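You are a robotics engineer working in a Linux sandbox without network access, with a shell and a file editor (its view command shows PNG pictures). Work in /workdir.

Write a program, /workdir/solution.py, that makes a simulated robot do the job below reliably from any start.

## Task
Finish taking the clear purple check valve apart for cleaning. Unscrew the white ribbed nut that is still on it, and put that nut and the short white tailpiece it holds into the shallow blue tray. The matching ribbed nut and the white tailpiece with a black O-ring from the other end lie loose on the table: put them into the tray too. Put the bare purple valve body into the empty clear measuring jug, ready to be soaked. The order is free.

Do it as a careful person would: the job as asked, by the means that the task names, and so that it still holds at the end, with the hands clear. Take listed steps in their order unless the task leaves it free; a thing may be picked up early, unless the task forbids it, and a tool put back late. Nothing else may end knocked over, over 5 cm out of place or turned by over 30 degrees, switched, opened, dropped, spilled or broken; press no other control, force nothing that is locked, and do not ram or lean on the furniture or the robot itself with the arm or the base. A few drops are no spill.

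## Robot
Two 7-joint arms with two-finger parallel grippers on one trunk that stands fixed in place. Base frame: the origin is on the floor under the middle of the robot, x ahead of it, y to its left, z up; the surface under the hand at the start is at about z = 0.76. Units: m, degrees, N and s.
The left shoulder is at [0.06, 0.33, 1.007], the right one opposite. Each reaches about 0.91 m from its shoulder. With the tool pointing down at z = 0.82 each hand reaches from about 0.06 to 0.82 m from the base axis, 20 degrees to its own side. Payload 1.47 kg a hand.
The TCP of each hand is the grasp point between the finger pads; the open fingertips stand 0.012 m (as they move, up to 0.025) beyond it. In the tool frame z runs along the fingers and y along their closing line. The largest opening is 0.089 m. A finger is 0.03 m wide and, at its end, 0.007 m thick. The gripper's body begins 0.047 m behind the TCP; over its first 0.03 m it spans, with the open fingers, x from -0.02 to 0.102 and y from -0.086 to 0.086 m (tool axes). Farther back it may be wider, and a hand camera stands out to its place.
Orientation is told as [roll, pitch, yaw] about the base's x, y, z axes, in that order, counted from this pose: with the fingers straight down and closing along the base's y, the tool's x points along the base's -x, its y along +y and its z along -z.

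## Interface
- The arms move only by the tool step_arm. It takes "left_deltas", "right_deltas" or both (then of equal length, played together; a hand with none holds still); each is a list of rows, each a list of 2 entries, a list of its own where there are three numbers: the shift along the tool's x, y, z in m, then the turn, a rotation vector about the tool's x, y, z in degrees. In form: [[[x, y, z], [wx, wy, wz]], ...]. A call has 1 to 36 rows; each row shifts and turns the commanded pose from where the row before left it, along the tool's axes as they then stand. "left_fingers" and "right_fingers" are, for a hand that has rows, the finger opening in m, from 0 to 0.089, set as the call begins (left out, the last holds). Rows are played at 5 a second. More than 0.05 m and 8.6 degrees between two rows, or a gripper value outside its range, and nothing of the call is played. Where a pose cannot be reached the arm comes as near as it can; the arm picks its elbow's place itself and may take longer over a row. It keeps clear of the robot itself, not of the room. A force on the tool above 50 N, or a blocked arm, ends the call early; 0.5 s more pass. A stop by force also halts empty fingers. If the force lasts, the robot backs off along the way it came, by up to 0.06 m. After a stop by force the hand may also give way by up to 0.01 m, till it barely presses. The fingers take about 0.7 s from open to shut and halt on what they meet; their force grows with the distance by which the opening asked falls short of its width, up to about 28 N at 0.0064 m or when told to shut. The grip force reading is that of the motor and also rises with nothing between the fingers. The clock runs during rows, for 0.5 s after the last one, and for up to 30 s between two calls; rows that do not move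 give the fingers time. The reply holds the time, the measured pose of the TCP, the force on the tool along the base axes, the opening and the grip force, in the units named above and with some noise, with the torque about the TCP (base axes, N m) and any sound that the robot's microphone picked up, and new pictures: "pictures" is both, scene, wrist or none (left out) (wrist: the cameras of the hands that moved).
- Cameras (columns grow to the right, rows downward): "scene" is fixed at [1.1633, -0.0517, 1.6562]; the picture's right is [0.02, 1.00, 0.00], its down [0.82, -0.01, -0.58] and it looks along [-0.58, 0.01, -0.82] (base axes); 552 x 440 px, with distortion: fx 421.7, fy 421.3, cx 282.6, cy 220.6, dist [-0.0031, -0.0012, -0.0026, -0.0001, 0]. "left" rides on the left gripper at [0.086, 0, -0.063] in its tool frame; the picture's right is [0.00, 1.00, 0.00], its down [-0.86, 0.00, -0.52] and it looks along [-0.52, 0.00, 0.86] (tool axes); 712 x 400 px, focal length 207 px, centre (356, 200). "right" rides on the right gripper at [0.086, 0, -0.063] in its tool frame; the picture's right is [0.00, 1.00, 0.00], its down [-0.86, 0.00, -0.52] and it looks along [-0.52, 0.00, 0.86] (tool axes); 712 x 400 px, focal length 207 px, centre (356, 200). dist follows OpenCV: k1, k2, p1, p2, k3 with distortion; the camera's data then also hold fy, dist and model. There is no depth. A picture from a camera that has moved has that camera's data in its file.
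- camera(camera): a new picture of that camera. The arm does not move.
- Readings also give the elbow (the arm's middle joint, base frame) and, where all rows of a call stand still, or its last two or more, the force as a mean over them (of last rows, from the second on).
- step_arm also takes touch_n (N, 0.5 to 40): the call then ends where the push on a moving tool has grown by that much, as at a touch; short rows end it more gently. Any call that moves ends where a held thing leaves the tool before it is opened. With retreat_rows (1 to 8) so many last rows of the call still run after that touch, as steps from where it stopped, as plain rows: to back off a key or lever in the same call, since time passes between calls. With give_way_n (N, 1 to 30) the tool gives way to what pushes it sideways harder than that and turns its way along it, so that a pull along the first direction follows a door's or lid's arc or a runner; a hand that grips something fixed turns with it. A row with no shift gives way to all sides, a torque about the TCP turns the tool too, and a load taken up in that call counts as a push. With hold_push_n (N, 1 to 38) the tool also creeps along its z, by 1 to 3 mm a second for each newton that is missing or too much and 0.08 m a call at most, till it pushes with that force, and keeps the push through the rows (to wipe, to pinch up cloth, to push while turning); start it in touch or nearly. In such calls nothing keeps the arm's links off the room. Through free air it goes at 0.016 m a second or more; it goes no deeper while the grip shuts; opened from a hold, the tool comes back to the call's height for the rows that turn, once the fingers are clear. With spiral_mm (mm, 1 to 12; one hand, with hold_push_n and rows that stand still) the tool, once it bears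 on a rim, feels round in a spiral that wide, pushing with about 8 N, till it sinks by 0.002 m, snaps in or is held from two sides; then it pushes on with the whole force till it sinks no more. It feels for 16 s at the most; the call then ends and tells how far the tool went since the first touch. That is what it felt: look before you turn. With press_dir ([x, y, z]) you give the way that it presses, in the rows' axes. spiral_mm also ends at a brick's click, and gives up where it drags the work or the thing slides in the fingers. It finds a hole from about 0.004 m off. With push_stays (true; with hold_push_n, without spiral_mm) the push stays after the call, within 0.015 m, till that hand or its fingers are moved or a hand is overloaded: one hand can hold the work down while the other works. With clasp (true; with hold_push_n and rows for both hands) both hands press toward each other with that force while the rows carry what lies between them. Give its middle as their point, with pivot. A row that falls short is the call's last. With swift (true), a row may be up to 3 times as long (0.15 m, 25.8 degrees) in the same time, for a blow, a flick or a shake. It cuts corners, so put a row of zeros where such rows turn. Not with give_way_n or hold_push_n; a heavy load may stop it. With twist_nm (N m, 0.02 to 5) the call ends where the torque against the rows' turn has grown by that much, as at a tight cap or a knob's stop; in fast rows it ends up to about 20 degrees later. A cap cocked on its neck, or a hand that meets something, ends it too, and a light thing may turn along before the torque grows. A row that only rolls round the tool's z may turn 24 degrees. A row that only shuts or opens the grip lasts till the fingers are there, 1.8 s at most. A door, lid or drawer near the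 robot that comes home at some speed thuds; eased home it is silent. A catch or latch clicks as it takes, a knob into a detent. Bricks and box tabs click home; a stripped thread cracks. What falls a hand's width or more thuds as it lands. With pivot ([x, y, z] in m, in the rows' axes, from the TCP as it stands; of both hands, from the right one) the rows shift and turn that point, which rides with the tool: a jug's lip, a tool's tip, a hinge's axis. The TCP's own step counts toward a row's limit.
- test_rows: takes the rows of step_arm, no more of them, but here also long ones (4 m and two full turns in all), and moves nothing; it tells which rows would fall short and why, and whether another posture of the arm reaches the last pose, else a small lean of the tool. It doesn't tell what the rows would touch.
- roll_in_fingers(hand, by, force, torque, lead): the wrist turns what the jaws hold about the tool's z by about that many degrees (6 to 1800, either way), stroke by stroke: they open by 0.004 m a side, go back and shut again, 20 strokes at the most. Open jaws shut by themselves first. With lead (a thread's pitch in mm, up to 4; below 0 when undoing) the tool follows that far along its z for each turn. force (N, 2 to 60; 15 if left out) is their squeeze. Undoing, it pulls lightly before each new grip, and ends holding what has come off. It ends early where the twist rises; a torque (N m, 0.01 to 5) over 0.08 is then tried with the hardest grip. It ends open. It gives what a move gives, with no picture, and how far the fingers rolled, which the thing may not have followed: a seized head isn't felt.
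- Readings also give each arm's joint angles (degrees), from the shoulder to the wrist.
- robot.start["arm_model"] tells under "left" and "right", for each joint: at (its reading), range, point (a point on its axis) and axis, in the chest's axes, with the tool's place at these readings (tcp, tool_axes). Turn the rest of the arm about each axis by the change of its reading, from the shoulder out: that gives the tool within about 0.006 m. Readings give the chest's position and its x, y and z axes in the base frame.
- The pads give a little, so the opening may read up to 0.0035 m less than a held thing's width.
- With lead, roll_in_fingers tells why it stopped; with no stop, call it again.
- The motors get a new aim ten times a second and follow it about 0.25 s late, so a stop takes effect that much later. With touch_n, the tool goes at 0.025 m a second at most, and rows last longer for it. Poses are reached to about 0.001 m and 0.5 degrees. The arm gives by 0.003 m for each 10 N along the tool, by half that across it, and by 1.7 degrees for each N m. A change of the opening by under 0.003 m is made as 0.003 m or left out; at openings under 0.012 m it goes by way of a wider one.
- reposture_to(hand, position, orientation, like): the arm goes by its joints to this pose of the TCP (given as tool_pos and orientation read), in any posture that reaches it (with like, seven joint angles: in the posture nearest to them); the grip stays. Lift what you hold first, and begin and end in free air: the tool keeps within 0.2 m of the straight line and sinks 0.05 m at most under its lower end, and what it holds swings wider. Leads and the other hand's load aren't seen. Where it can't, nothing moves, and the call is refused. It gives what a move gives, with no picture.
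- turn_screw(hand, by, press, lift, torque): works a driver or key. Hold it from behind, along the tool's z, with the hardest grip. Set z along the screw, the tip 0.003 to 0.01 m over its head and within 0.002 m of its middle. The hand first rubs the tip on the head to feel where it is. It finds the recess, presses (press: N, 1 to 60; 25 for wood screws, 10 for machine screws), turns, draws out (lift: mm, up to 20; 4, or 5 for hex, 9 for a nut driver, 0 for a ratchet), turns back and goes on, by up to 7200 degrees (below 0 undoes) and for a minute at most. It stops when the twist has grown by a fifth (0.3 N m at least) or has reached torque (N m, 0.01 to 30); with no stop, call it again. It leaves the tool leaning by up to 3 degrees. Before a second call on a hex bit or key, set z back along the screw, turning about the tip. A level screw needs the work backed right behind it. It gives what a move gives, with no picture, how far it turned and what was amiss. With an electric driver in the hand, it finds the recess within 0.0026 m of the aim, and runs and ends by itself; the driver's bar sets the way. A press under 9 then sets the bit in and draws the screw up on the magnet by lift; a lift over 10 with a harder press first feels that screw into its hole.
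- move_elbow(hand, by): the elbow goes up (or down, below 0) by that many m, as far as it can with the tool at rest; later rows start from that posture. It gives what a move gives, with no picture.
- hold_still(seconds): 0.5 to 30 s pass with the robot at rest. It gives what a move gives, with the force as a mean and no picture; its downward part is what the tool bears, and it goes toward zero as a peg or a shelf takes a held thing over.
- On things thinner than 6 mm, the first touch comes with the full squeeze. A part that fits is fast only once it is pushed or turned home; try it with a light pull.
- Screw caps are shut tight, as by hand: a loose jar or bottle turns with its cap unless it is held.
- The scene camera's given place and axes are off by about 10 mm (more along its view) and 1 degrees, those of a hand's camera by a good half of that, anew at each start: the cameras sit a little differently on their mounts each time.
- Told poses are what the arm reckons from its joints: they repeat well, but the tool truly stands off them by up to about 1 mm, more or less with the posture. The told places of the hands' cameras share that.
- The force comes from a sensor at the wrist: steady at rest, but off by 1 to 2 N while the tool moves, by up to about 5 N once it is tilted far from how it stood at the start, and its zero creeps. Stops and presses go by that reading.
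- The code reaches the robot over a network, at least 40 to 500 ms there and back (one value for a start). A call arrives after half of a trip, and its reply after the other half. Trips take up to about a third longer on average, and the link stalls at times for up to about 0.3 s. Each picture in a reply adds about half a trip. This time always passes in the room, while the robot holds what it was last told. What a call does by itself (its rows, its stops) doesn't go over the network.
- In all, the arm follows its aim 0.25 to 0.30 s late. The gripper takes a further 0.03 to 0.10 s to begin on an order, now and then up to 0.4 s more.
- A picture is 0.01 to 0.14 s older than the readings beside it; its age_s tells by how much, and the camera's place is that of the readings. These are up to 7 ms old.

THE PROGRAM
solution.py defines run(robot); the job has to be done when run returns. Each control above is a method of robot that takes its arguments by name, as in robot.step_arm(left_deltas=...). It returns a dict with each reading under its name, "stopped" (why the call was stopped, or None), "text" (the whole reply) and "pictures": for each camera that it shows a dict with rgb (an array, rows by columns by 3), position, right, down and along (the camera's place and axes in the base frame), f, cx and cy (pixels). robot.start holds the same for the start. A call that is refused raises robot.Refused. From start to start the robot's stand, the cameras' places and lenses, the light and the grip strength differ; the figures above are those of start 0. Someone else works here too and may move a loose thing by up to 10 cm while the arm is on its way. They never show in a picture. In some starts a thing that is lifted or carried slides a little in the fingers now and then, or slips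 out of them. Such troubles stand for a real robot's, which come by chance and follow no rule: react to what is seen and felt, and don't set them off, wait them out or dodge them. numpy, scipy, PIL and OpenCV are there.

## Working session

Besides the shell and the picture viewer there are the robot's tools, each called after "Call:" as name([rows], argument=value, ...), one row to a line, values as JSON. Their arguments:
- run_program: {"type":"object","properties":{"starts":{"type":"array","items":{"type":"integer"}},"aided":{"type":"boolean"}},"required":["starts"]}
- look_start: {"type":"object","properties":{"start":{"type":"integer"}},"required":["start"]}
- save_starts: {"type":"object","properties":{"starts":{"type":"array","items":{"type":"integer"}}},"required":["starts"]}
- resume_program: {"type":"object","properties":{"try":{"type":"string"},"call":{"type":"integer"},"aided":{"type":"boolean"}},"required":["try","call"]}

Start 0 reads:
t: 0.0
left_tool_pos: [0.3715, 0.1233, 1.1561]
left_orientation: [0.2, 0.0, -0.1]
left_ft_force: [0.0, 0.0, 0.0]
left_ft_torque: [0.0, 0.0, 0.0]
left_gripper_width: 0.0888
left_finger_force: 0.0
left_joint angles: [46.5, -17.9, -10.0, 103.6, -3.2, 94.1, -143.4]
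left_elbow: [0.0388, 0.366, 1.302]
right_tool_pos: [0.3451, -0.1846, 1.1503]
right_orientation: [0.0, 0.0, 0.0]
right_ft_force: [0.0, 0.0, 0.0]
right_ft_torque: [0.0, 0.0, 0.0]
right_gripper_width: 0.0888
right_finger_force: 0.1
right_joint angles: [69.2, -33.2, -27.2, 112.4, -14.6, 97.5, -136.1]
right_elbow: [0.039, -0.4519, 1.278]
chest position: [0.0001, -0.0, 1.007]
chest axes: [[1.0, -0.0002, 0.0], [0.0002, 1.0, 0.0], [0.0, 0.0, 1.0]]
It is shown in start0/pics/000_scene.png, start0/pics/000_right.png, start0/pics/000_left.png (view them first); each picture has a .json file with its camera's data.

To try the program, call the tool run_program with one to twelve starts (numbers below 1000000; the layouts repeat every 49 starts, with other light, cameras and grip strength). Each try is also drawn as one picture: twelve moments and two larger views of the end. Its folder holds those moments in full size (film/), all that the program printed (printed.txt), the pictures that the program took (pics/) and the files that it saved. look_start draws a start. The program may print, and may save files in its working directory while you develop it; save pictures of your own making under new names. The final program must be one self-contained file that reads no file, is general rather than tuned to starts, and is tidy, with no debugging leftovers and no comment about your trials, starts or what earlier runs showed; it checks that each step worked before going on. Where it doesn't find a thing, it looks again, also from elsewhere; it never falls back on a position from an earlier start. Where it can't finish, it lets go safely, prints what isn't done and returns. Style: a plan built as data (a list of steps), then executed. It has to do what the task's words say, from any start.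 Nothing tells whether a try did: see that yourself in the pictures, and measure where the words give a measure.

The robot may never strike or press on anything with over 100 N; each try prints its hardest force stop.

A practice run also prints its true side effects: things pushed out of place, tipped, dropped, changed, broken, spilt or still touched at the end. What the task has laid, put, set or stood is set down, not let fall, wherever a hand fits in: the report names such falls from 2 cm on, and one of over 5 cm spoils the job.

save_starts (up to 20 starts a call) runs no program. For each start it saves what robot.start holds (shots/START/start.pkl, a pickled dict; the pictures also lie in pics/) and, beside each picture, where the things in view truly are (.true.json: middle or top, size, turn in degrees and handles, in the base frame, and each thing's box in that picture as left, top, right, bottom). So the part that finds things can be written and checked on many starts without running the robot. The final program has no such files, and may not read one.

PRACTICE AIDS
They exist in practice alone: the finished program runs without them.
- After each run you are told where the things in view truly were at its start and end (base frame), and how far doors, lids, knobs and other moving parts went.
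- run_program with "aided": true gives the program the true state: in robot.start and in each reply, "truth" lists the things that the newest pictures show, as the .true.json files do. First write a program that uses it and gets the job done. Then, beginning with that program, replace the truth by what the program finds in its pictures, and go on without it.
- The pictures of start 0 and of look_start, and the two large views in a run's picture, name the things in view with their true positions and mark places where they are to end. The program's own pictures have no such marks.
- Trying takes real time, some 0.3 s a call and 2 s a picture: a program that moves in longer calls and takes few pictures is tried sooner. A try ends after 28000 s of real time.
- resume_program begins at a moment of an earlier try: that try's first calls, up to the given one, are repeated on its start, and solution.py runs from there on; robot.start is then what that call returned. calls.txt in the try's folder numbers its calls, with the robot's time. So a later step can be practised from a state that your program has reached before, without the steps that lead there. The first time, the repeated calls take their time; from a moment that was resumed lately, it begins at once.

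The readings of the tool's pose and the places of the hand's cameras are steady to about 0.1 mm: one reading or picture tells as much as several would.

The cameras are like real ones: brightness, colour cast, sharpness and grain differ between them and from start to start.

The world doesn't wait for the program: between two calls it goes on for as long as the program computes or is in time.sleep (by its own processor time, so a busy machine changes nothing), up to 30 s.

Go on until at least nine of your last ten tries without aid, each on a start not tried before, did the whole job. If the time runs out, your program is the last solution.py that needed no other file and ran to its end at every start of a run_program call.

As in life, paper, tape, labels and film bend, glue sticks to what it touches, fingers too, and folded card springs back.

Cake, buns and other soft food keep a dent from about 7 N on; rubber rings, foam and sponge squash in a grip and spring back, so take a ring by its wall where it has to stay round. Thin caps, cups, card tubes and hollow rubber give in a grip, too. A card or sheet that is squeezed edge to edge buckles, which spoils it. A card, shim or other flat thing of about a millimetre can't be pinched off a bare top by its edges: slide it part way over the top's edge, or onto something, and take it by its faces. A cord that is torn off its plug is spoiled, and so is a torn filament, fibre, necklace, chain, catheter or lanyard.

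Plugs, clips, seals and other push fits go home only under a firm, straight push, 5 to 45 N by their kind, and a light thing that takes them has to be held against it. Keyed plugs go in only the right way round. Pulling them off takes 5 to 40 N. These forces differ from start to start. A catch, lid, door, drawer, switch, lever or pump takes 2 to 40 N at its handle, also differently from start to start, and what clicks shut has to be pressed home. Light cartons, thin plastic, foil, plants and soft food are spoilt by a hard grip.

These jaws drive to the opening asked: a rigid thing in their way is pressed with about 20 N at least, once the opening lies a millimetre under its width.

```bash
cd /workdir; ls -laR . | head -50; cat start0/pics/*.json; nproc; free -g; python3 -V; pip list 2>/dev/null
```

```text
.:
total 16
drwxr-xr-x  4 agent agent 4096 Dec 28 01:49 .
drwxr-xr-x 22 root  root  4096 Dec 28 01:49 ..
drwxr-xr-x  2 agent agent 4096 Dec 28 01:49 pics
drwxr-xr-x  3 agent agent 4096 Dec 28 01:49 start0

./pics:
total 8
drwxr-xr-x 2 agent agent 4096 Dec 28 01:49 .
drwxr-xr-x 4 agent agent 4096 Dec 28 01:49 ..

./start0:
total 12
drwxr-xr-x 3 agent agent 4096 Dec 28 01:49 .
drwxr-xr-x 4 agent agent 4096 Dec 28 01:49 ..
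drwxr-xr-x 2 agent agent 4096 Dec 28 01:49 pics

./start0/pics:
total 1024
drwxr-xr-x 2 agent agent   4096 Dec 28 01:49 .
drwxr-xr-x 3 agent agent   4096 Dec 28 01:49 ..
-rw-r--r-- 1 agent agent    194 Jan  1  1970 000_left.json
-rw-r--r-- 1 agent agent 321406 Jan  1  1970 000_left.png
-rw-r--r-- 1 agent agent    195 Jan  1  1970 000_right.json
-rw-r--r-- 1 agent agent 382477 Jan  1  1970 000_right.png
-rw-r--r-- 1 agent agent    278 Jan  1  1970 000_scene.json
-rw-r--r-- 1 agent agent 317939 Jan  1  1970 000_scene.png
{"position": [0.2858, 0.1234, 1.2183], "right": [0.0021, 1.0, 0.0024], "down": [0.8564, -0.0031, 0.5165], "along": [0.5165, 0.001, -0.8564], "f": 206.9, "cx": 356.0, "cy": 200.0, "age_s": 0.033}{"position": [0.2592, -0.1851, 1.2138], "right": [0.0012, 1.0, -0.0001], "down": [0.856, -0.001, 0.5171], "along": [0.5171, -0.0007, -0.856], "f": 206.9, "cx": 356.0, "cy": 200.0, "age_s": 0.041}{"position": [1.1633, -0.0517, 1.6562], "right": [0.0176, 0.9998, 0.0], "down": [0.817, -0.0144, -0.5765], "along": [-0.5764, 0.0101, -0.8171], "f": 421.7, "cx": 282.6, "cy": 220.6, "fy": 421.3, "dist": [-0.0031, -0.0012, -0.0026, -0.0001, 0], "model": "radial", "age_s": 0.102}2
               total        used        free      shared  buff/cache   available
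Mem:               3           0           3           0           0           3
Swap:              0           0           0
Python 3.13.15
```

View /workdir/start0/pics/000_scene.png

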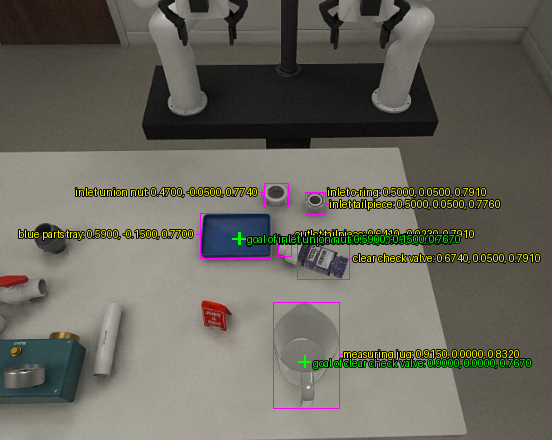

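View /workdir/start0/pics/000_right.png

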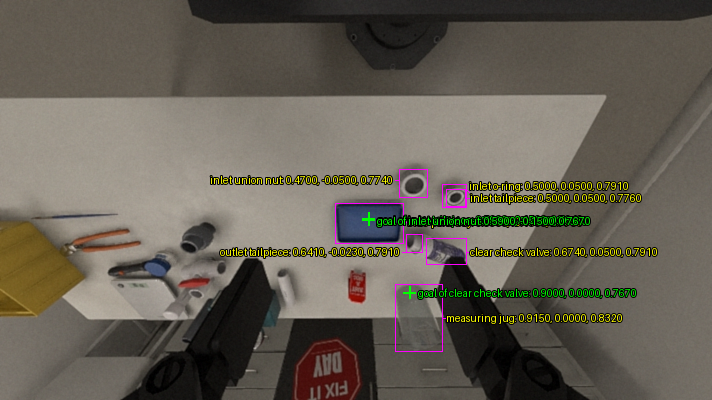

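View /workdir/start0/pics/000_left.png

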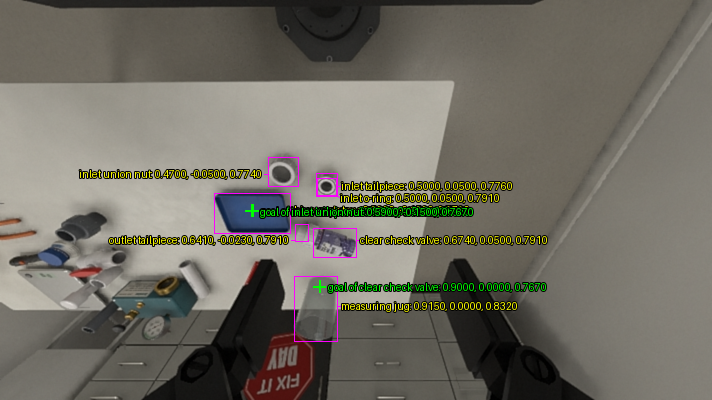

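Call:
save_starts(starts=[0,1,2,3,4,5,6,7,8,9,10,11,12,13,14,15,16,17,18,19])

```text
shots/0: start.pkl, pics/000_scene.true.json, pics/000_right.true.json, pics/000_left.true.json
shots/1: start.pkl, pics/000_scene.true.json, pics/000_right.true.json, pics/000_left.true.json
shots/2: start.pkl, pics/000_scene.true.json, pics/000_right.true.json, pics/000_left.true.json
shots/3: start.pkl, pics/000_scene.true.json, pics/000_right.true.json, pics/000_left.true.json
shots/4: start.pkl, pics/000_scene.true.json, pics/000_right.true.json, pics/000_left.true.json
shots/5: start.pkl, pics/000_scene.true.json, pics/000_right.true.json, pics/000_left.true.json
shots/6: start.pkl, pics/000_scene.true.json, pics/000_right.true.json, pics/000_left.true.json
shots/7: start.pkl, pics/000_scene.true.json, pics/000_right.true.json, pics/000_left.true.json
shots/8: start.pkl, pics/000_scene.true.json, pics/000_right.true.json, pics/000_left.true.json
shots/9: start.pkl, pics/000_scene.true.json, pics/000_right.true.json, pics/000_left.true.json
shots/10: start.pkl, pics/000_scene.true.json, pics/000_right.true.json, pics/000_left.true.json
shots/11: start.pkl, pics/000_scene.true.json, pics/000_right.true.json, pics/000_left.true.json
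shots/12: start.pkl, pics/000_scene.true.json, pics/000_right.true.json, pics/000_left.true.json
shots/13: start.pkl, pics/000_scene.true.json, pics/000_right.true.json, pics/000_left.true.json
shots/14: start.pkl, pics/000_scene.true.json, pics/000_right.true.json, pics/000_left.true.json
shots/15: start.pkl, pics/000_scene.true.json, pics/000_right.true.json, pics/000_left.true.json
shots/16: start.pkl, pics/000_scene.true.json, pics/000_right.true.json, pics/000_left.true.json
shots/17: start.pkl, pics/000_scene.true.json, pics/000_right.true.json, pics/000_left.true.json
shots/18: start.pkl, pics/000_scene.true.json, pics/000_right.true.json, pics/000_left.true.json
shots/19: start.pkl, pics/000_scene.true.json, pics/000_right.true.json, pics/000_left.true.json
```

```bash
cd /workdir; ls shots/0 shots/0/pics; python3 -c "
import json,pickle
print(json.dumps(json.load(open('shots/0/pics/000_scene.true.json')),indent=None))
s=pickle.load(open('shots/0/start.pkl','rb'))
for k,v in s.items():
    if k=='pictures':
        for c,p in v.items(): print(c,{a:(b if a!='rgb' else b.shape) for a,b in p.items()})
    else: print(k,v)
"; python3 -c "
import cv2,scipy,numpy,PIL;print(cv2.__version__,scipy.__version__,numpy.__version__,PIL.__version__)"; python3 -c "import matplotlib" ; python3 -c "import torch"; python3 -c "import sklearn"; which gcc g++ cc
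```

```text
shots/0:
pics
start.pkl

shots/0/pics:
000_left.json
000_left.png
000_left.true.json
000_right.json
000_right.png
000_right.true.json
000_scene.json
000_scene.png
000_scene.true.json
{"time_s": 0.0, "things": [{"name": "clear check valve", "centre": [0.674, 0.05, 0.791], "size": [0.061, 0.061, 0.192], "yaw": -24.0, "tilt": 90, "foot_top_z": [0.76, 0.821], "box": [297, 243, 349, 279]}, {"name": "outlet tailpiece", "centre": [0.641, -0.023, 0.791], "size": [0.049, 0.049, 0.032], "yaw": 156.0, "tilt": 90, "foot_top_z": [0.766, 0.816], "box": [278, 237, 291, 256]}, {"name": "blue parts tray", "centre": [0.59, -0.15, 0.77], "size": [0.17, 0.12, 0.02], "yaw": -90.0, "tilt": 0, "foot_top_z": [0.76, 0.78], "box": [200, 213, 271, 258]}, {"name": "inlet tailpiece", "centre": [0.5, 0.05, 0.776], "size": [0.049, 0.049, 0.032], "yaw": -90.0, "tilt": 0, "foot_top_z": [0.76, 0.792], "box": [305, 192, 325, 214]}, {"name": "parts tray", "top": [0.59, -0.15, 0.764], "size": [0.164, 0.114], "yaw": -90.0}, {"name": "inlet union nut", "centre": [0.47, -0.05, 0.774], "size": [0.061, 0.061, 0.029], "yaw": -90.0, "tilt": 0, "foot_top_z": [0.76, 0.789], "box": [264, 183, 288, 207]}, {"name": "measuring jug", "centre": [0.915, 0.0, 0.832], "size": [0.173, 0.12, 0.145], "yaw": 0.0, "tilt": 0, "foot_top_z": [0.76, 0.905], "handles": [[0.995, 0.0, 0.84]], "box": [273, 302, 339, 408]}, {"name": "inlet o-ring", "centre": [0.5, 0.05, 0.791], "size": [0.044, 0.043, 0.003], "yaw": -90.0, "tilt": 0, "foot_top_z": [0.79, 0.792], "box": [307, 193, 323, 207]}]}
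stopped None
text t: 0.0
left_tool_pos: [0.3715, 0.1233, 1.1561]
left_orientation: [0.2, 0.0, -0.1]
left_ft_force: [0.0, 0.0, 0.0]
left_ft_torque: [0.0, 0.0, 0.0]
left_gripper_width: 0.0888
left_finger_force: 0.0
left_joint angles: [46.5, -17.9, -10.0, 103.6, -3.2, 94.1, -143.4]
left_elbow: [0.0388, 0.366, 1.302]
right_tool_pos: [0.3451, -0.1846, 1.1503]
right_orientation: [0.0, 0.0, 0.0]
right_ft_force: [0.0, 0.0, 0.0]
right_ft_torque: [0.0, 0.0, 0.0]
right_gripper_width: 0.0888
right_finger_force: 0.1
right_joint angles: [69.2, -33.2, -27.2, 112.4, -14.6, 97.5, -136.1]
right_elbow: [0.039, -0.4519, 1.278]
chest position: [0.0001, -0.0, 1.007]
chest axes: [[1.0, -0.0002, 0.0], [0.0002, 1.0, 0.0], [0.0, 0.0, 1.0]]
t 0.0
left_tool_pos [0.3715, 0.1233, 1.1561]
left_orientation [0.2, 0.0, -0.1]
left_ft_force [0.0, 0.0, 0.0]
left_ft_torque [0.0, 0.0, 0.0]
left_gripper_width 0.0888
left_finger_force 0.0
left_joint angles [46.5, -17.9, -10.0, 103.6, -3.2, 94.1, -143.4]
left_elbow [0.0388, 0.366, 1.302]
right_tool_pos [0.3451, -0.1846, 1.1503]
right_orientation [0.0, 0.0, 0.0]
right_ft_force [0.0, 0.0, 0.0]
right_ft_torque [0.0, 0.0, 0.0]
right_gripper_width 0.0888
right_finger_force 0.1
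right_joint angles [69.2, -33.2, -27.2, 112.4, -14.6, 97.5, -136.1]
right_elbow [0.039, -0.4519, 1.278]
chest position [0.0001, -0.0, 1.007]
chest axes [[1.0, -0.0002, 0.0], [0.0002, 1.0, 0.0], [0.0, 0.0, 1.0]]
scene {'position': array([ 1.1633, -0.0517,  1.6562]), 'right': array([0.0176, 0.9998, 0.    ]), 'down': array([ 0.817 , -0.0144, -0.5765]), 'along': array([-0.5764,  0.0101, -0.8171]), 'f': 421.7, 'cx': 282.6, 'cy': 220.6, 'fy': 421.3, 'dist': array([-0.0031, -0.0012, -0.0026, -0.0001,  0.    ]), 'model': 'radial', 'age_s': 0.102, 'rgb': (440, 552, 3)}
right {'position': array([ 0.2592, -0.1851,  1.2138]), 'right': array([ 1.2e-03,  1.0e+00, -1.0e-04]), 'down': array([ 0.856 , -0.001 ,  0.5171]), 'along': array([ 5.171e-01, -7.000e-04, -8.560e-01]), 'f': 206.9, 'cx': 356.0, 'cy': 200.0, 'age_s': 0.041, 'rgb': (400, 712, 3)}
left {'position': array([0.2858, 0.1234, 1.2183]), 'right': array([0.0021, 1.    , 0.0024]), 'down': array([ 0.8564, -0.0031,  0.5165]), 'along': array([ 0.5165,  0.001 , -0.8564]), 'f': 206.9, 'cx': 356.0, 'cy': 200.0, 'age_s': 0.033, 'rgb': (400, 712, 3)}
arm_model {'left': {'at': [46.48, -17.88, -10.04, 103.59, -3.17, 94.15, -143.38], 'range': [[-175.0, 175.0], [-116.0, 118.0], [-175.0, 175.0], [-3.0, 181.0], [-175.0, 175.0], [-95.0, 178.0], [-175.0, 175.0]], 'point': [[0.06, 0.33, 0.0], [0.06, 0.33, 0.0], [-0.002, 0.3953, 0.2788], [0.0386, 0.3659, 0.2947], [0.3106, 0.1682, 0.396], [0.3106, 0.1682, 0.396], [0.3715, 0.1231, 0.2988]], 'axis': [[0.0, 0.0, -1.0], [0.7252, 0.6885, 0.0], [0.2114, -0.2227, -0.9517], [0.5999, 0.7983, -0.0535], [-0.7997, 0.5963, -0.0703], [0.5977, 0.8018, 0.0017], [0.0006, -0.0026, 1.0]], 'slides': [False, False, False, False, False, False, False], 'tcp': [0.3714, 0.1235, 0.149], 'tool_axes': [[-1.0, 0.0014, 0.0006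], [0.0014, 1.0, 0.0026], [-0.0006, 0.0026, -1.0]]}, 'right': {'at': [69.18, -33.15, -27.24, 112.35, -14.62, 97.53, -136.07], 'range': [[-175.0, 175.0], [-116.0, 118.0], [-175.0, 175.0], [-3.0, 181.0], [-175.0, 175.0], [-95.0, 178.0], [-175.0, 175.0]], 'point': [[0.06, -0.33, 0.0], [0.06, -0.33, 0.0], [0.0031, -0.4798, 0.2453], [0.0394, -0.4518, 0.2708], [0.2905, -0.2372, 0.3901], [0.2905, -0.2372, 0.3901], [0.3453, -0.1845, 0.2932]], 'axis': [[0.0, 0.0, 1.0], [-0.9347, 0.3554, 0.0], [-0.1944, -0.5112, 0.8372], [-0.6949, 0.6742, 0.2503], [0.7143, 0.6875, 0.1313], [-0.6935, 0.7205, 0.0001], [0.0001, 0.0002, -1.0]], 'slides': [False, False, False, False, False, False, False], 'tcp': [0.3453, -0.1845, 0.1434], 'tool_axes': [[-1.0, 0.0005, -0.0001], [0.0005, 1.0, 0.0002], [0.0001, 0.0002, -1.0]]}}
4.12.0 1.16.1 2.3.5 12.3.0Traceback (most recent call last):
  File "<string>", line 1, in <module>
    import matplotlib
ModuleNotFoundError: No module named 'matplotlib'
Traceback (most recent call last):
  File "<string>", line 1, in <module>
    import torch
ModuleNotFoundError: No module named 'torch'
Traceback (most recent call last):
  File "<string>", line 1, in <module>
    import sklearn
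ModuleNotFoundError: No module named 'sklearn'
which: no gcc in (/usr/local/sbin:/usr/local/bin:/usr/sbin:/usr/bin:/sbin:/bin)
which: no g++ in (/usr/local/sbin:/usr/local/bin:/usr/sbin:/usr/bin:/sbin:/bin)
which: no cc in (/usr/local/sbin:/usr/local/bin:/usr/sbin:/usr/bin:/sbin:/bin)
```

Call:
save_starts(starts=[20,21,22,23,24,25,26,27,28,29,30,31,32,33,34,35,36,37,38,39])

```text
shots/20: start.pkl, pics/000_scene.true.json, pics/000_right.true.json, pics/000_left.true.json
shots/21: start.pkl, pics/000_scene.true.json, pics/000_right.true.json, pics/000_left.true.json
shots/22: start.pkl, pics/000_scene.true.json, pics/000_right.true.json, pics/000_left.true.json
shots/23: start.pkl, pics/000_scene.true.json, pics/000_right.true.json, pics/000_left.true.json
shots/24: start.pkl, pics/000_scene.true.json, pics/000_right.true.json, pics/000_left.true.json
shots/25: start.pkl, pics/000_scene.true.json, pics/000_right.true.json, pics/000_left.true.json
shots/26: start.pkl, pics/000_scene.true.json, pics/000_right.true.json, pics/000_left.true.json
shots/27: start.pkl, pics/000_scene.true.json, pics/000_right.true.json, pics/000_left.true.json
shots/28: start.pkl, pics/000_scene.true.json, pics/000_right.true.json, pics/000_left.true.json
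shots/29: start.pkl, pics/000_scene.true.json, pics/000_right.true.json, pics/000_left.true.json
shots/30: start.pkl, pics/000_scene.true.json, pics/000_right.true.json, pics/000_left.true.json
shots/31: start.pkl, pics/000_scene.true.json, pics/000_right.true.json, pics/000_left.true.json
shots/32: start.pkl, pics/000_scene.true.json, pics/000_right.true.json, pics/000_left.true.json
shots/33: start.pkl, pics/000_scene.true.json, pics/000_right.true.json, pics/000_left.true.json
shots/34: start.pkl, pics/000_scene.true.json, pics/000_right.true.json, pics/000_left.true.json
shots/35: start.pkl, pics/000_scene.true.json, pics/000_right.true.json, pics/000_left.true.json
shots/36: start.pkl, pics/000_scene.true.json, pics/000_right.true.json, pics/000_left.true.json
shots/37: start.pkl, pics/000_scene.true.json, pics/000_right.true.json, pics/000_left.true.json
shots/38: start.pkl, pics/000_scene.true.json, pics/000_right.true.json, pics/000_left.true.json
shots/39: start.pkl, pics/000_scene.true.json, pics/000_right.true.json, pics/000_left.true.json
```

```bash
cd /workdir; python3 -c "
import json,pickle,numpy as np,cv2
for i in range(40):
    T={}
    for c in ['scene','left','right']:
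        for t in json.load(open(f'shots/{i}/pics/000_{c}.true.json'))['things']: T[t['name']]=t
    s=pickle.load(open(f'shots/{i}/start.pkl','rb'))
    f=lambda n:(T[n]['centre'],T[n]['yaw']) if n in T else None
    print(i,'V',f('clear check valve'),'tray',f('blue parts tray'),'tp',f('inlet tailpiece'),'nut',f('inlet union nut'),'jug',f('measuring jug'), len(T))
for i in range(0,40,4):
    T={}
    for c in ['scene','left','right']:
        for t in json.load(open(f'shots/{i}/pics/000_{c}.true.json'))['things']: T[t['name']]=t
    s=pickle.load(open(f'shots/{i}/start.pkl','rb'))
    print([ (n,t['size']) for n,t in T.items()], s['chest position'],s['pictures']['scene']['position'],s['pictures']['scene']['f'],s['pictures']['left']['f'],s['left_tool_pos'],s['right_tool_pos'])
for k in range(0,40,12):
    ims=[pickle.load(open(f'shots/{i}/start.pkl','rb'))['pictures']['scene']['rgb'] for i in range(k,min(k+12,40))]
    while len(ims)<12: ims.append(ims[0]*0)
    cv2.imwrite(f'pics/m{k}.png',np.vstack([np.hstack(ims[j*4:j*4+4]) for j in range(3)])[:,:,::-1])
"
```

```text
0 V ([0.674, 0.05, 0.791], -24.0) tray ([0.59, -0.15, 0.77], -90.0) tp ([0.5, 0.05, 0.776], -90.0) nut ([0.47, -0.05, 0.774], -90.0) jug ([0.915, 0.0, 0.832], 0.0) 8
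1 V ([0.674, 0.1, 0.791], -24.0) tray ([0.59, -0.1, 0.77], -90.0) tp ([0.5, 0.1, 0.776], -90.0) nut ([0.47, 0.0, 0.774], -90.0) jug ([0.915, 0.05, 0.832], 0.0) 8
2 V ([0.624, 0.05, 0.791], -24.0) tray ([0.54, -0.15, 0.77], -90.0) tp ([0.45, 0.05, 0.776], -90.0) nut ([0.42, -0.05, 0.774], -90.0) jug ([0.865, 0.0, 0.832], 0.0) 8
3 V ([0.624, 0.15, 0.791], -24.0) tray ([0.54, -0.05, 0.77], -90.0) tp ([0.45, 0.15, 0.776], -90.0) nut ([0.42, 0.05, 0.774], -90.0) jug ([0.865, 0.1, 0.832], 0.0) 8
4 V ([0.624, 0.1, 0.791], -24.0) tray ([0.54, -0.1, 0.77], -90.0) tp ([0.45, 0.1, 0.776], -90.0) nut ([0.42, 0.0, 0.774], -90.0) jug ([0.865, 0.05, 0.832], 0.0) 9
5 V ([0.674, 0.05, 0.791], -24.0) tray ([0.59, -0.15, 0.77], -90.0) tp ([0.5, 0.05, 0.776], -90.0) nut ([0.47, -0.05, 0.774], -90.0) jug ([0.915, 0.0, 0.832], 0.0) 8
6 V ([0.674, 0.1, 0.791], -24.0) tray ([0.59, -0.1, 0.77], -90.0) tp ([0.5, 0.1, 0.776], -90.0) nut ([0.47, 0.0, 0.774], -90.0) jug ([0.915, 0.05, 0.832], 0.0) 8
7 V ([0.624, 0.05, 0.791], -24.0) tray ([0.54, -0.15, 0.77], -90.0) tp ([0.45, 0.05, 0.776], -90.0) nut ([0.42, -0.05, 0.774], -90.0) jug ([0.865, 0.0, 0.832], 0.0) 8
8 V ([0.624, 0.15, 0.791], -24.0) tray ([0.54, -0.05, 0.77], -90.0) tp ([0.45, 0.15, 0.776], -90.0) nut ([0.42, 0.05, 0.774], -90.0) jug ([0.865, 0.1, 0.832], 0.0) 8
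9 V ([0.624, 0.1, 0.791], -24.0) tray ([0.54, -0.1, 0.77], -90.0) tp ([0.45, 0.1, 0.776], -90.0) nut ([0.42, 0.0, 0.774], -90.0) jug ([0.865, 0.05, 0.832], 0.0) 8
10 V ([0.674, 0.05, 0.791], -24.0) tray ([0.59, -0.15, 0.77], -90.0) tp ([0.5, 0.05, 0.776], -90.0) nut ([0.47, -0.05, 0.774], -90.0) jug ([0.915, 0.0, 0.832], 0.0) 8
11 V ([0.674, 0.1, 0.791], -24.0) tray ([0.59, -0.1, 0.77], -90.0) tp ([0.5, 0.1, 0.776], -90.0) nut ([0.47, 0.0, 0.774], -90.0) jug ([0.915, 0.05, 0.832], 0.0) 8
12 V ([0.624, 0.05, 0.791], -24.0) tray ([0.54, -0.15, 0.77], -90.0) tp ([0.45, 0.05, 0.776], -90.0) nut ([0.42, -0.05, 0.774], -90.0) jug ([0.865, 0.0, 0.832], 0.0) 8
13 V ([0.624, 0.15, 0.791], -24.0) tray ([0.54, -0.05, 0.77], -90.0) tp ([0.45, 0.15, 0.776], -90.0) nut ([0.42, 0.05, 0.774], -90.0) jug ([0.865, 0.1, 0.832], 0.0) 8
14 V ([0.624, 0.1, 0.791], -24.0) tray ([0.54, -0.1, 0.77], -90.0) tp ([0.45, 0.1, 0.776], -90.0) nut ([0.42, 0.0, 0.774], -90.0) jug ([0.865, 0.05, 0.832], 0.0) 8
15 V ([0.674, 0.05, 0.791], -24.0) tray ([0.59, -0.15, 0.77], -90.0) tp ([0.5, 0.05, 0.776], -90.0) nut ([0.47, -0.05, 0.774], -90.0) jug ([0.915, 0.0, 0.832], 0.0) 8
16 V ([0.674, 0.1, 0.791], -24.0) tray ([0.59, -0.1, 0.77], -90.0) tp ([0.5, 0.1, 0.776], -90.0) nut ([0.47, 0.0, 0.774], -90.0) jug ([0.915, 0.05, 0.832], 0.0) 8
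17 V ([0.624, 0.05, 0.791], -24.0) tray ([0.54, -0.15, 0.77], -90.0) tp ([0.45, 0.05, 0.776], -90.0) nut ([0.42, -0.05, 0.774], -90.0) jug ([0.865, 0.0, 0.832], 0.0) 8
18 V ([0.624, 0.15, 0.791], -24.0) tray ([0.54, -0.05, 0.77], -90.0) tp ([0.45, 0.15, 0.776], -90.0) nut ([0.42, 0.05, 0.774], -90.0) jug ([0.865, 0.1, 0.832], 0.0) 9
19 V ([0.624, 0.1, 0.791], -24.0) tray ([0.54, -0.1, 0.77], -90.0) tp ([0.45, 0.1, 0.776], -90.0) nut ([0.42, 0.0, 0.774], -90.0) jug ([0.865, 0.05, 0.832], 0.0) 8
20 V ([0.674, 0.05, 0.791], -24.0) tray ([0.59, -0.15, 0.77], -90.0) tp ([0.5, 0.05, 0.776], -90.0) nut ([0.47, -0.05, 0.774], -90.0) jug ([0.915, 0.0, 0.832], 0.0) 8
21 V ([0.674, 0.1, 0.791], -24.0) tray ([0.59, -0.1, 0.77], -90.0) tp ([0.5, 0.1, 0.776], -90.0) nut ([0.47, 0.0, 0.774], -90.0) jug ([0.915, 0.05, 0.832], 0.0) 8
22 V ([0.624, 0.05, 0.791], -24.0) tray ([0.54, -0.15, 0.77], -90.0) tp ([0.45, 0.05, 0.776], -90.0) nut ([0.42, -0.05, 0.774], -90.0) jug ([0.865, 0.0, 0.832], 0.0) 8
23 V ([0.624, 0.15, 0.791], -24.0) tray ([0.54, -0.05, 0.77], -90.0) tp ([0.45, 0.15, 0.776], -90.0) nut ([0.42, 0.05, 0.774], -90.0) jug ([0.865, 0.1, 0.832], 0.0) 9
24 V ([0.624, 0.1, 0.791], -24.0) tray ([0.54, -0.1, 0.77], -90.0) tp ([0.45, 0.1, 0.776], -90.0) nut ([0.42, 0.0, 0.774], -90.0) jug ([0.865, 0.05, 0.832], 0.0) 8
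25 V ([0.624, 0.05, 0.791], -24.0) tray ([0.54, -0.15, 0.77], -90.0) tp ([0.45, 0.05, 0.776], -90.0) nut ([0.42, -0.05, 0.774], -90.0) jug ([0.865, 0.0, 0.832], 0.0) 9
26 V ([0.624, 0.15, 0.791], -24.0) tray ([0.54, -0.05, 0.77], -90.0) tp ([0.45, 0.15, 0.776], -90.0) nut ([0.42, 0.05, 0.774], -90.0) jug ([0.865, 0.1, 0.832], 0.0) 8
27 V ([0.624, 0.1, 0.791], -24.0) tray ([0.54, -0.1, 0.77], -90.0) tp ([0.45, 0.1, 0.776], -90.0) nut ([0.42, 0.0, 0.774], -90.0) jug ([0.865, 0.05, 0.832], 0.0) 8
28 V ([0.624, 0.05, 0.791], -24.0) tray ([0.54, -0.15, 0.77], -90.0) tp ([0.45, 0.05, 0.776], -90.0) nut ([0.42, -0.05, 0.774], -90.0) jug ([0.865, 0.0, 0.832], 0.0) 8
29 V ([0.624, 0.15, 0.791], -24.0) tray ([0.54, -0.05, 0.77], -90.0) tp ([0.45, 0.15, 0.776], -90.0) nut ([0.42, 0.05, 0.774], -90.0) jug ([0.865, 0.1, 0.832], 0.0) 9
30 V ([0.624, 0.1, 0.791], -24.0) tray ([0.54, -0.1, 0.77], -90.0) tp ([0.45, 0.1, 0.776], -90.0) nut ([0.42, 0.0, 0.774], -90.0) jug ([0.865, 0.05, 0.832], 0.0) 9
31 V ([0.624, 0.05, 0.791], -24.0) tray ([0.54, -0.15, 0.77], -90.0) tp ([0.45, 0.05, 0.776], -90.0) nut ([0.42, -0.05, 0.774], -90.0) jug ([0.865, 0.0, 0.832], 0.0) 8
32 V ([0.624, 0.15, 0.791], -24.0) tray ([0.54, -0.05, 0.77], -90.0) tp ([0.45, 0.15, 0.776], -90.0) nut ([0.42, 0.05, 0.774], -90.0) jug ([0.865, 0.1, 0.832], 0.0) 8
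33 V ([0.624, 0.1, 0.791], -24.0) tray ([0.54, -0.1, 0.77], -90.0) tp ([0.45, 0.1, 0.776], -90.0) nut ([0.42, 0.0, 0.774], -90.0) jug ([0.865, 0.05, 0.832], 0.0) 8
34 V ([0.624, 0.05, 0.791], -24.0) tray ([0.54, -0.15, 0.77], -90.0) tp ([0.45, 0.05, 0.776], -90.0) nut ([0.42, -0.05, 0.774], -90.0) jug ([0.865, 0.0, 0.832], 0.0) 8
35 V ([0.624, 0.15, 0.791], -24.0) tray ([0.54, -0.05, 0.77], -90.0) tp ([0.45, 0.15, 0.776], -90.0) nut ([0.42, 0.05, 0.774], -90.0) jug ([0.865, 0.1, 0.832], 0.0) 8
36 V ([0.624, 0.1, 0.791], -24.0) tray ([0.54, -0.1, 0.77], -90.0) tp ([0.45, 0.1, 0.776], -90.0) nut ([0.42, 0.0, 0.774], -90.0) jug ([0.865, 0.05, 0.832], 0.0) 8
37 V ([0.624, 0.05, 0.791], -24.0) tray ([0.54, -0.15, 0.77], -90.0) tp ([0.45, 0.05, 0.776], -90.0) nut ([0.42, -0.05, 0.774], -90.0) jug ([0.865, 0.0, 0.832], 0.0) 9
38 V ([0.624, 0.15, 0.791], -24.0) tray ([0.54, -0.05, 0.77], -90.0) tp ([0.45, 0.15, 0.776], -90.0) nut ([0.42, 0.05, 0.774], -90.0) jug ([0.865, 0.1, 0.832], 0.0) 8
39 V ([0.624, 0.1, 0.791], -24.0) tray ([0.54, -0.1, 0.77], -90.0) tp ([0.45, 0.1, 0.776], -90.0) nut ([0.42, 0.0, 0.774], -90.0) jug ([0.865, 0.05, 0.832], 0.0) 8
[('clear check valve', [0.061, 0.061, 0.192]), ('outlet tailpiece', [0.049, 0.049, 0.032]), ('blue parts tray', [0.17, 0.12, 0.02]), ('inlet tailpiece', [0.049, 0.049, 0.032]), ('parts tray', [0.164, 0.114]), ('inlet union nut', [0.061, 0.061, 0.029]), ('measuring jug', [0.173, 0.12, 0.145]), ('inlet o-ring', [0.044, 0.043, 0.003])] [0.0001, -0.0, 1.007] [ 1.1633 -0.0517  1.6562] 421.7 206.9 [0.3715, 0.1233, 1.1561] [0.3451, -0.1846, 1.1503]
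[('clear check valve', [0.061, 0.061, 0.192]), ('outlet tailpiece', [0.049, 0.049, 0.032]), ('blue parts tray', [0.17, 0.12, 0.02]), ('inlet tailpiece', [0.049, 0.049, 0.032]), ('parts tray', [0.164, 0.114]), ('inlet union nut', [0.061, 0.061, 0.029]), ('measuring jug', [0.173, 0.12, 0.145]), ('inlet o-ring', [0.044, 0.043, 0.003]), ('outlet union nut', [0.061, 0.061, 0.029])] [-0.0001, -0.0, 1.007] [1.3777 0.1002 1.8461] 603.6 206.9 [0.3672, 0.1358, 1.1171] [0.3624, -0.1493, 1.1434]
[('clear check valve', [0.061, 0.061, 0.192]), ('outlet tailpiece', [0.049, 0.049, 0.032]), ('blue parts tray', [0.17, 0.12, 0.02]), ('inlet tailpiece', [0.049, 0.049, 0.032]), ('parts tray', [0.164, 0.114]), ('inlet union nut', [0.061, 0.061, 0.029]), ('measuring jug', [0.173, 0.12, 0.145]), ('inlet o-ring', [0.044, 0.043, 0.003])] [0.0, 0.0001, 1.0069] [ 0.6527 -0.6277  1.405 ] 495.8 206.9 [0.3492, 0.1774, 1.2062] [0.3714, -0.1244, 1.14]
[('clear check valve', [0.061, 0.061, 0.192]), ('outlet tailpiece', [0.049, 0.049, 0.032]), ('blue parts tray', [0.17, 0.12, 0.02]), ('inlet tailpiece', [0.049, 0.049, 0.032]), ('parts tray', [0.164, 0.114]), ('inlet union nut', [0.061, 0.061, 0.029]), ('measuring jug', [0.173, 0.12, 0.145]), ('inlet o-ring', [0.044, 0.043, 0.003])] [0.0001, 0.0, 1.0071] [ 0.8853 -0.6096  1.4704] 507.8 206.9 [0.3753, 0.1116, 1.1913] [0.3462, -0.1835, 1.1391]
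[('clear check valve', [0.061, 0.061, 0.192]), ('outlet tailpiece', [0.049, 0.049, 0.032]), ('blue parts tray', [0.17, 0.12, 0.02]), ('inlet tailpiece', [0.049, 0.049, 0.032]), ('parts tray', [0.164, 0.114]), ('inlet union nut', [0.061, 0.061, 0.029]), ('measuring jug', [0.173, 0.12, 0.145]), ('inlet o-ring', [0.044, 0.043, 0.003])] [0.0002, -0.0, 1.0069] [0.4737 0.4866 1.6797] 567.9 206.9 [0.3423, 0.1906, 1.1854] [0.3702, -0.1284, 1.1846]
[('clear check valve', [0.061, 0.061, 0.192]), ('outlet tailpiece', [0.049, 0.049, 0.032]), ('blue parts tray', [0.17, 0.12, 0.02]), ('inlet tailpiece', [0.049, 0.049, 0.032]), ('parts tray', [0.164, 0.114]), ('inlet union nut', [0.061, 0.061, 0.029]), ('measuring jug', [0.173, 0.12, 0.145]), ('inlet o-ring', [0.044, 0.043, 0.003])] [0.0001, 0.0, 1.007] [ 0.9125 -0.5819  1.5915] 524.1 206.9 [0.3639, 0.1446, 1.1776] [0.3621, -0.1479, 1.1914]
[('clear check valve', [0.061, 0.061, 0.192]), ('outlet tailpiece', [0.049, 0.049, 0.032]), ('blue parts tray', [0.17, 0.12, 0.02]), ('inlet tailpiece', [0.049, 0.049, 0.032]), ('parts tray', [0.164, 0.114]), ('inlet union nut', [0.061, 0.061, 0.029]), ('measuring jug', [0.173, 0.12, 0.145]), ('inlet o-ring', [0.044, 0.043, 0.003])] [-0.0002, 0.0, 1.0071] [1.167  0.0213 1.5986] 427.0 206.9 [0.343, 0.1888, 1.1765] [0.3744, -0.1152, 1.1745]
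[('clear check valve', [0.061, 0.061, 0.192]), ('outlet tailpiece', [0.049, 0.049, 0.032]), ('blue parts tray', [0.17, 0.12, 0.02]), ('inlet tailpiece', [0.049, 0.049, 0.032]), ('parts tray', [0.164, 0.114]), ('inlet union nut', [0.061, 0.061, 0.029]), ('measuring jug', [0.173, 0.12, 0.145]), ('inlet o-ring', [0.044, 0.043, 0.003])] [-0.0001, -0.0001, 1.007] [ 0.9351 -0.5186  1.5902] 501.3 206.9 [0.3608, 0.1512, 1.2109] [0.3581, -0.1582, 1.2232]
[('clear check valve', [0.061, 0.061, 0.192]), ('outlet tailpiece', [0.049, 0.049, 0.032]), ('blue parts tray', [0.17, 0.12, 0.02]), ('inlet tailpiece', [0.049, 0.049, 0.032]), ('parts tray', [0.164, 0.114]), ('inlet union nut', [0.061, 0.061, 0.029]), ('measuring jug', [0.173, 0.12, 0.145]), ('inlet o-ring', [0.044, 0.043, 0.003])] [-0.0001, 0.0, 1.007] [ 1.2072 -0.2715  1.9284] 603.6 206.9 [0.3502, 0.175, 1.1879] [0.383, -0.0797, 1.2237]
[('clear check valve', [0.061, 0.061, 0.192]), ('outlet tailpiece', [0.049, 0.049, 0.032]), ('blue parts tray', [0.17, 0.12, 0.02]), ('inlet tailpiece', [0.049, 0.049, 0.032]), ('parts tray', [0.164, 0.114]), ('inlet union nut', [0.061, 0.061, 0.029]), ('measuring jug', [0.173, 0.12, 0.145]), ('inlet o-ring', [0.044, 0.043, 0.003])] [0.0, -0.0, 1.007] [ 1.1625 -0.512   1.8623] 603.6 206.9 [0.3661, 0.1393, 1.215] [0.3519, -0.1715, 1.1447]
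```

View /workdir/pics/m0.png

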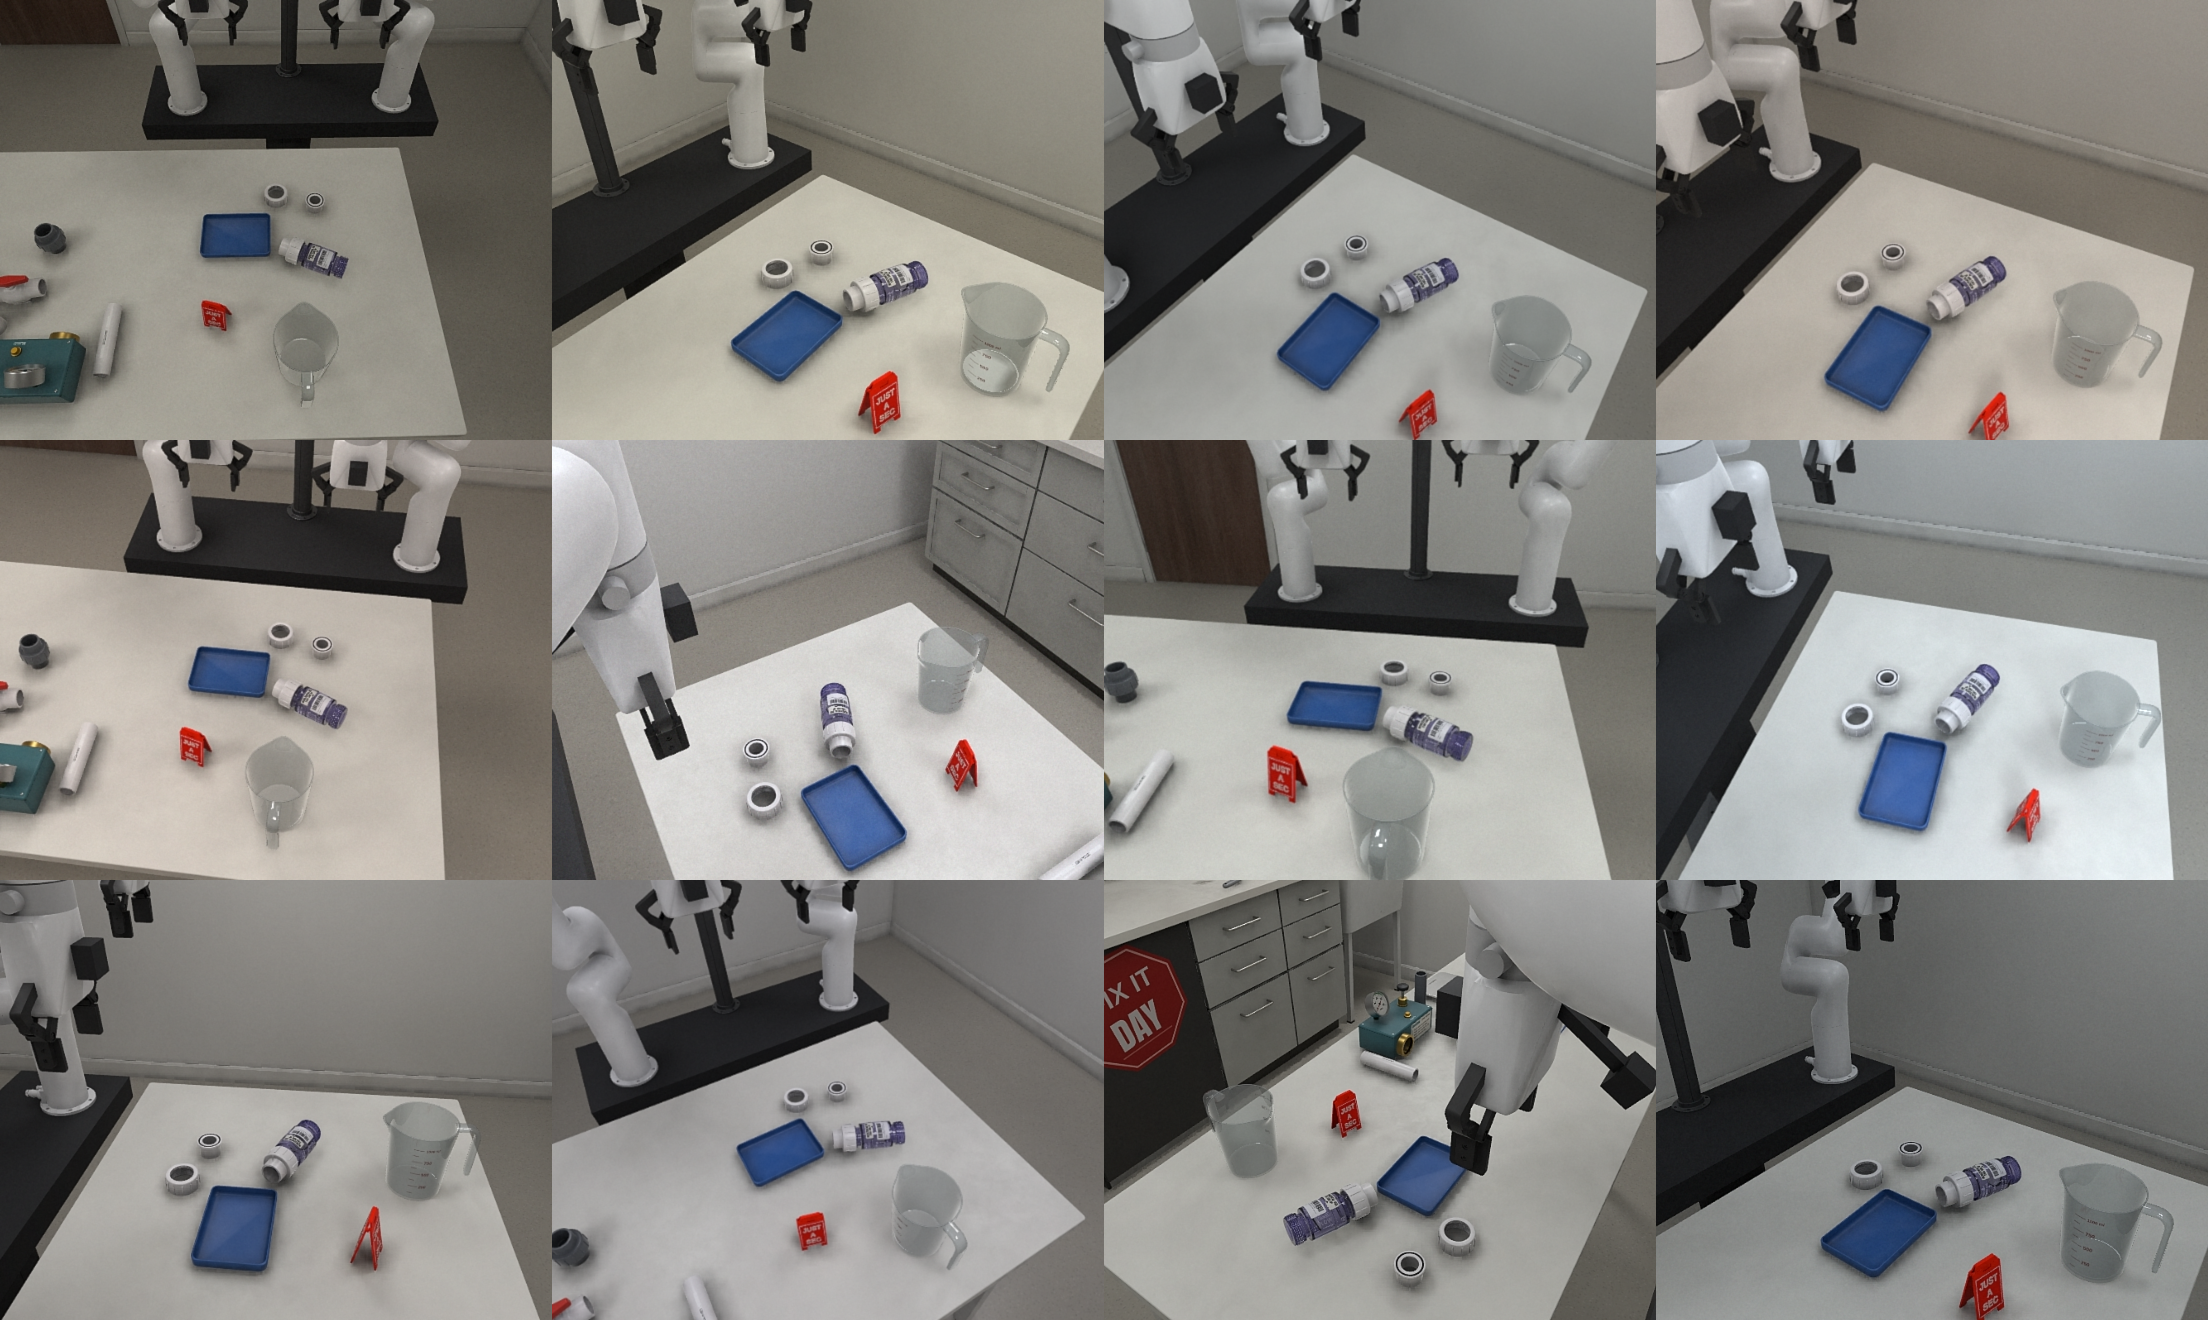

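```bash
mkdir -p /workdir/dev && cd /workdir/dev && cat > base.py <<'EOF'
import numpy as np, cv2, pickle
from scipy.spatial.transform import Rotation as Rot
DOWN = np.diag([-1.0, 1.0, -1.0])
def rot_of(rpy): return Rot.from_euler('xyz', rpy, degrees=True).as_matrix() @ DOWN
def rpy_of(R): return Rot.from_matrix(R @ DOWN).as_euler('xyz', degrees=True)
def unit(v): v=np.asarray(v,float); return v/np.linalg.norm(v)
def frame(z, y):
    z=unit(z); y=unit(np.asarray(y,float)-z*np.dot(y,z)); return np.column_stack([np.cross(y,z),y,z])
def rows_between(p0,R0,p1,R1,step=0.04,turn=8.0):
    w=Rot.from_matrix(R0.T@R1).as_rotvec(degrees=True)
    n=max(1,int(np.ceil(max(np.linalg.norm(p1-p0)/step,np.linalg.norm(w)/turn))))
    rows=[];R=R0
    dR=Rot.from_rotvec(w/n,degrees=True).as_matrix()
    for i in range(n):
        rows.append([(R.T@(p1-p0)/n).tolist(),(w/n).tolist()]); R=R@dR
    return rows
class Bot:
    def __init__(s,robot):
        s.r=robot; s.last=robot.start; s.n=0
    def pose(s,h): return np.array(s.last[h+'_tool_pos']),rot_of(s.last[h+'_orientation'])
    def note(s,r,h,tag=''):
        s.last=r
        print(tag,'t',r['t'],h,r[h+'_tool_pos'],r[h+'_orientation'],'F',r[h+'_ft_force'],'T',r[h+'_ft_torque'],'w',r[h+'_gripper_width'],r[h+'_finger_force'],r[h+'_joint angles'],'STOP' if r['stopped'] else '',r['stopped'] or '')
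        extra=[l for l in r['text'].split('\n') if not l.startswith(('t:','left_','right_','chest'))]
        if extra: print('    ',extra)
        return r
    def move(s,h,p,R=None,fingers=None,step=0.04,turn=8.0,**kw):
        p0,R0=s.pose(h)
        R=R0 if R is None else R
        rows=rows_between(p0,R0,np.array(p,float),R,step,turn)
        for i in range(0,len(rows),36):
            a={h+'_deltas':rows[i:i+36]}
            if fingers is not None: a[h+'_fingers']=fingers
            r=s.note(s.r.step_arm(**a,**kw),h,'move')
            if r['stopped']: break
        return r
    def grip(s,h,w,n=1):
        return s.note(s.r.step_arm(**{h+'_deltas':[[[0,0,0],[0,0,0]]]*n,h+'_fingers':w}),h,'grip')
    def pic(s,cam):
        r=s.r.camera(camera=cam); s.n+=1
        pickle.dump({k:v for k,v in r.items()},open(f'shot{s.n:02d}_{cam}.pkl','wb'))
        return r
    def look(s,h,target,dist,yaw=0,elev=90):
        # camera looks at target from dist, heading yaw, elevation elev
        cy,sy=np.cos(np.radians(yaw)),np.sin(np.radians(yaw))
        R=rot_of([0,31.1-(90-elev),yaw])
        al=R@np.array([-0.517,0,0.856])
        p=np.array(target)-al*dist-R@np.array([0.086,0,-0.063])
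        s.move(h,p,R); return s.pic(h)
EOF
cat > e1.py <<'EOF'
def run(robot):
    b=Bot(robot)
    T={t['name']:t for t in robot.start['truth']} if isinstance(robot.start['truth'],list) else robot.start['truth']
    print(robot.start['truth'])
    print([m for m in dir(robot) if not m.startswith('_')])
    v=np.array([0.674,0.05,0.791])
    b.move('right',[0.33,-0.35,1.15])
    b.move('left',v+[0,0,0.16],rot_of([0,0,0])); r=b.pic('left'); print(r.keys()); print(r['text'])
    b.move('left',v+[-0.01,-0.02,0.05],rot_of([0,0,-24])); b.pic('left')
    b.move('left',v+[0,0,0.05],rot_of([0,0,66])); b.pic('left')
    b.move('left',v+[0,0,0.05],rot_of([0,0,-24]))
    b.move('left',v+[0,0,0.05],rot_of([0,0,-114])); b.pic('left')
    b.move('left',[0.5,0.05,0.86],rot_of([0,0,0])); b.pic('left')
    b.move('left',[0.5,0.05,0.815],rot_of([0,0,0])); b.pic('left')
    b.move('left',[0.5,0.05,0.86],rot_of([0,0,0]))
    b.move('left',[0.47,-0.05,0.86],rot_of([0,0,0]))
    b.move('left',[0.47,-0.05,0.815],rot_of([0,0,0])); b.pic('left')
    b.move('left',[0.5,0.0,0.95],rot_of([0,0,0])); b.pic('left')
    b.move('left',[0.8,0.0,1.0],rot_of([0,-20,-20])); b.pic('left')
    b.move('left',[0.88,0.0,0.98],rot_of([0,-30,-20])); b.pic('left')
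    b.pic('scene')
EOF
cat base.py e1.py > ../solution.py
```

```text
(no output)
```

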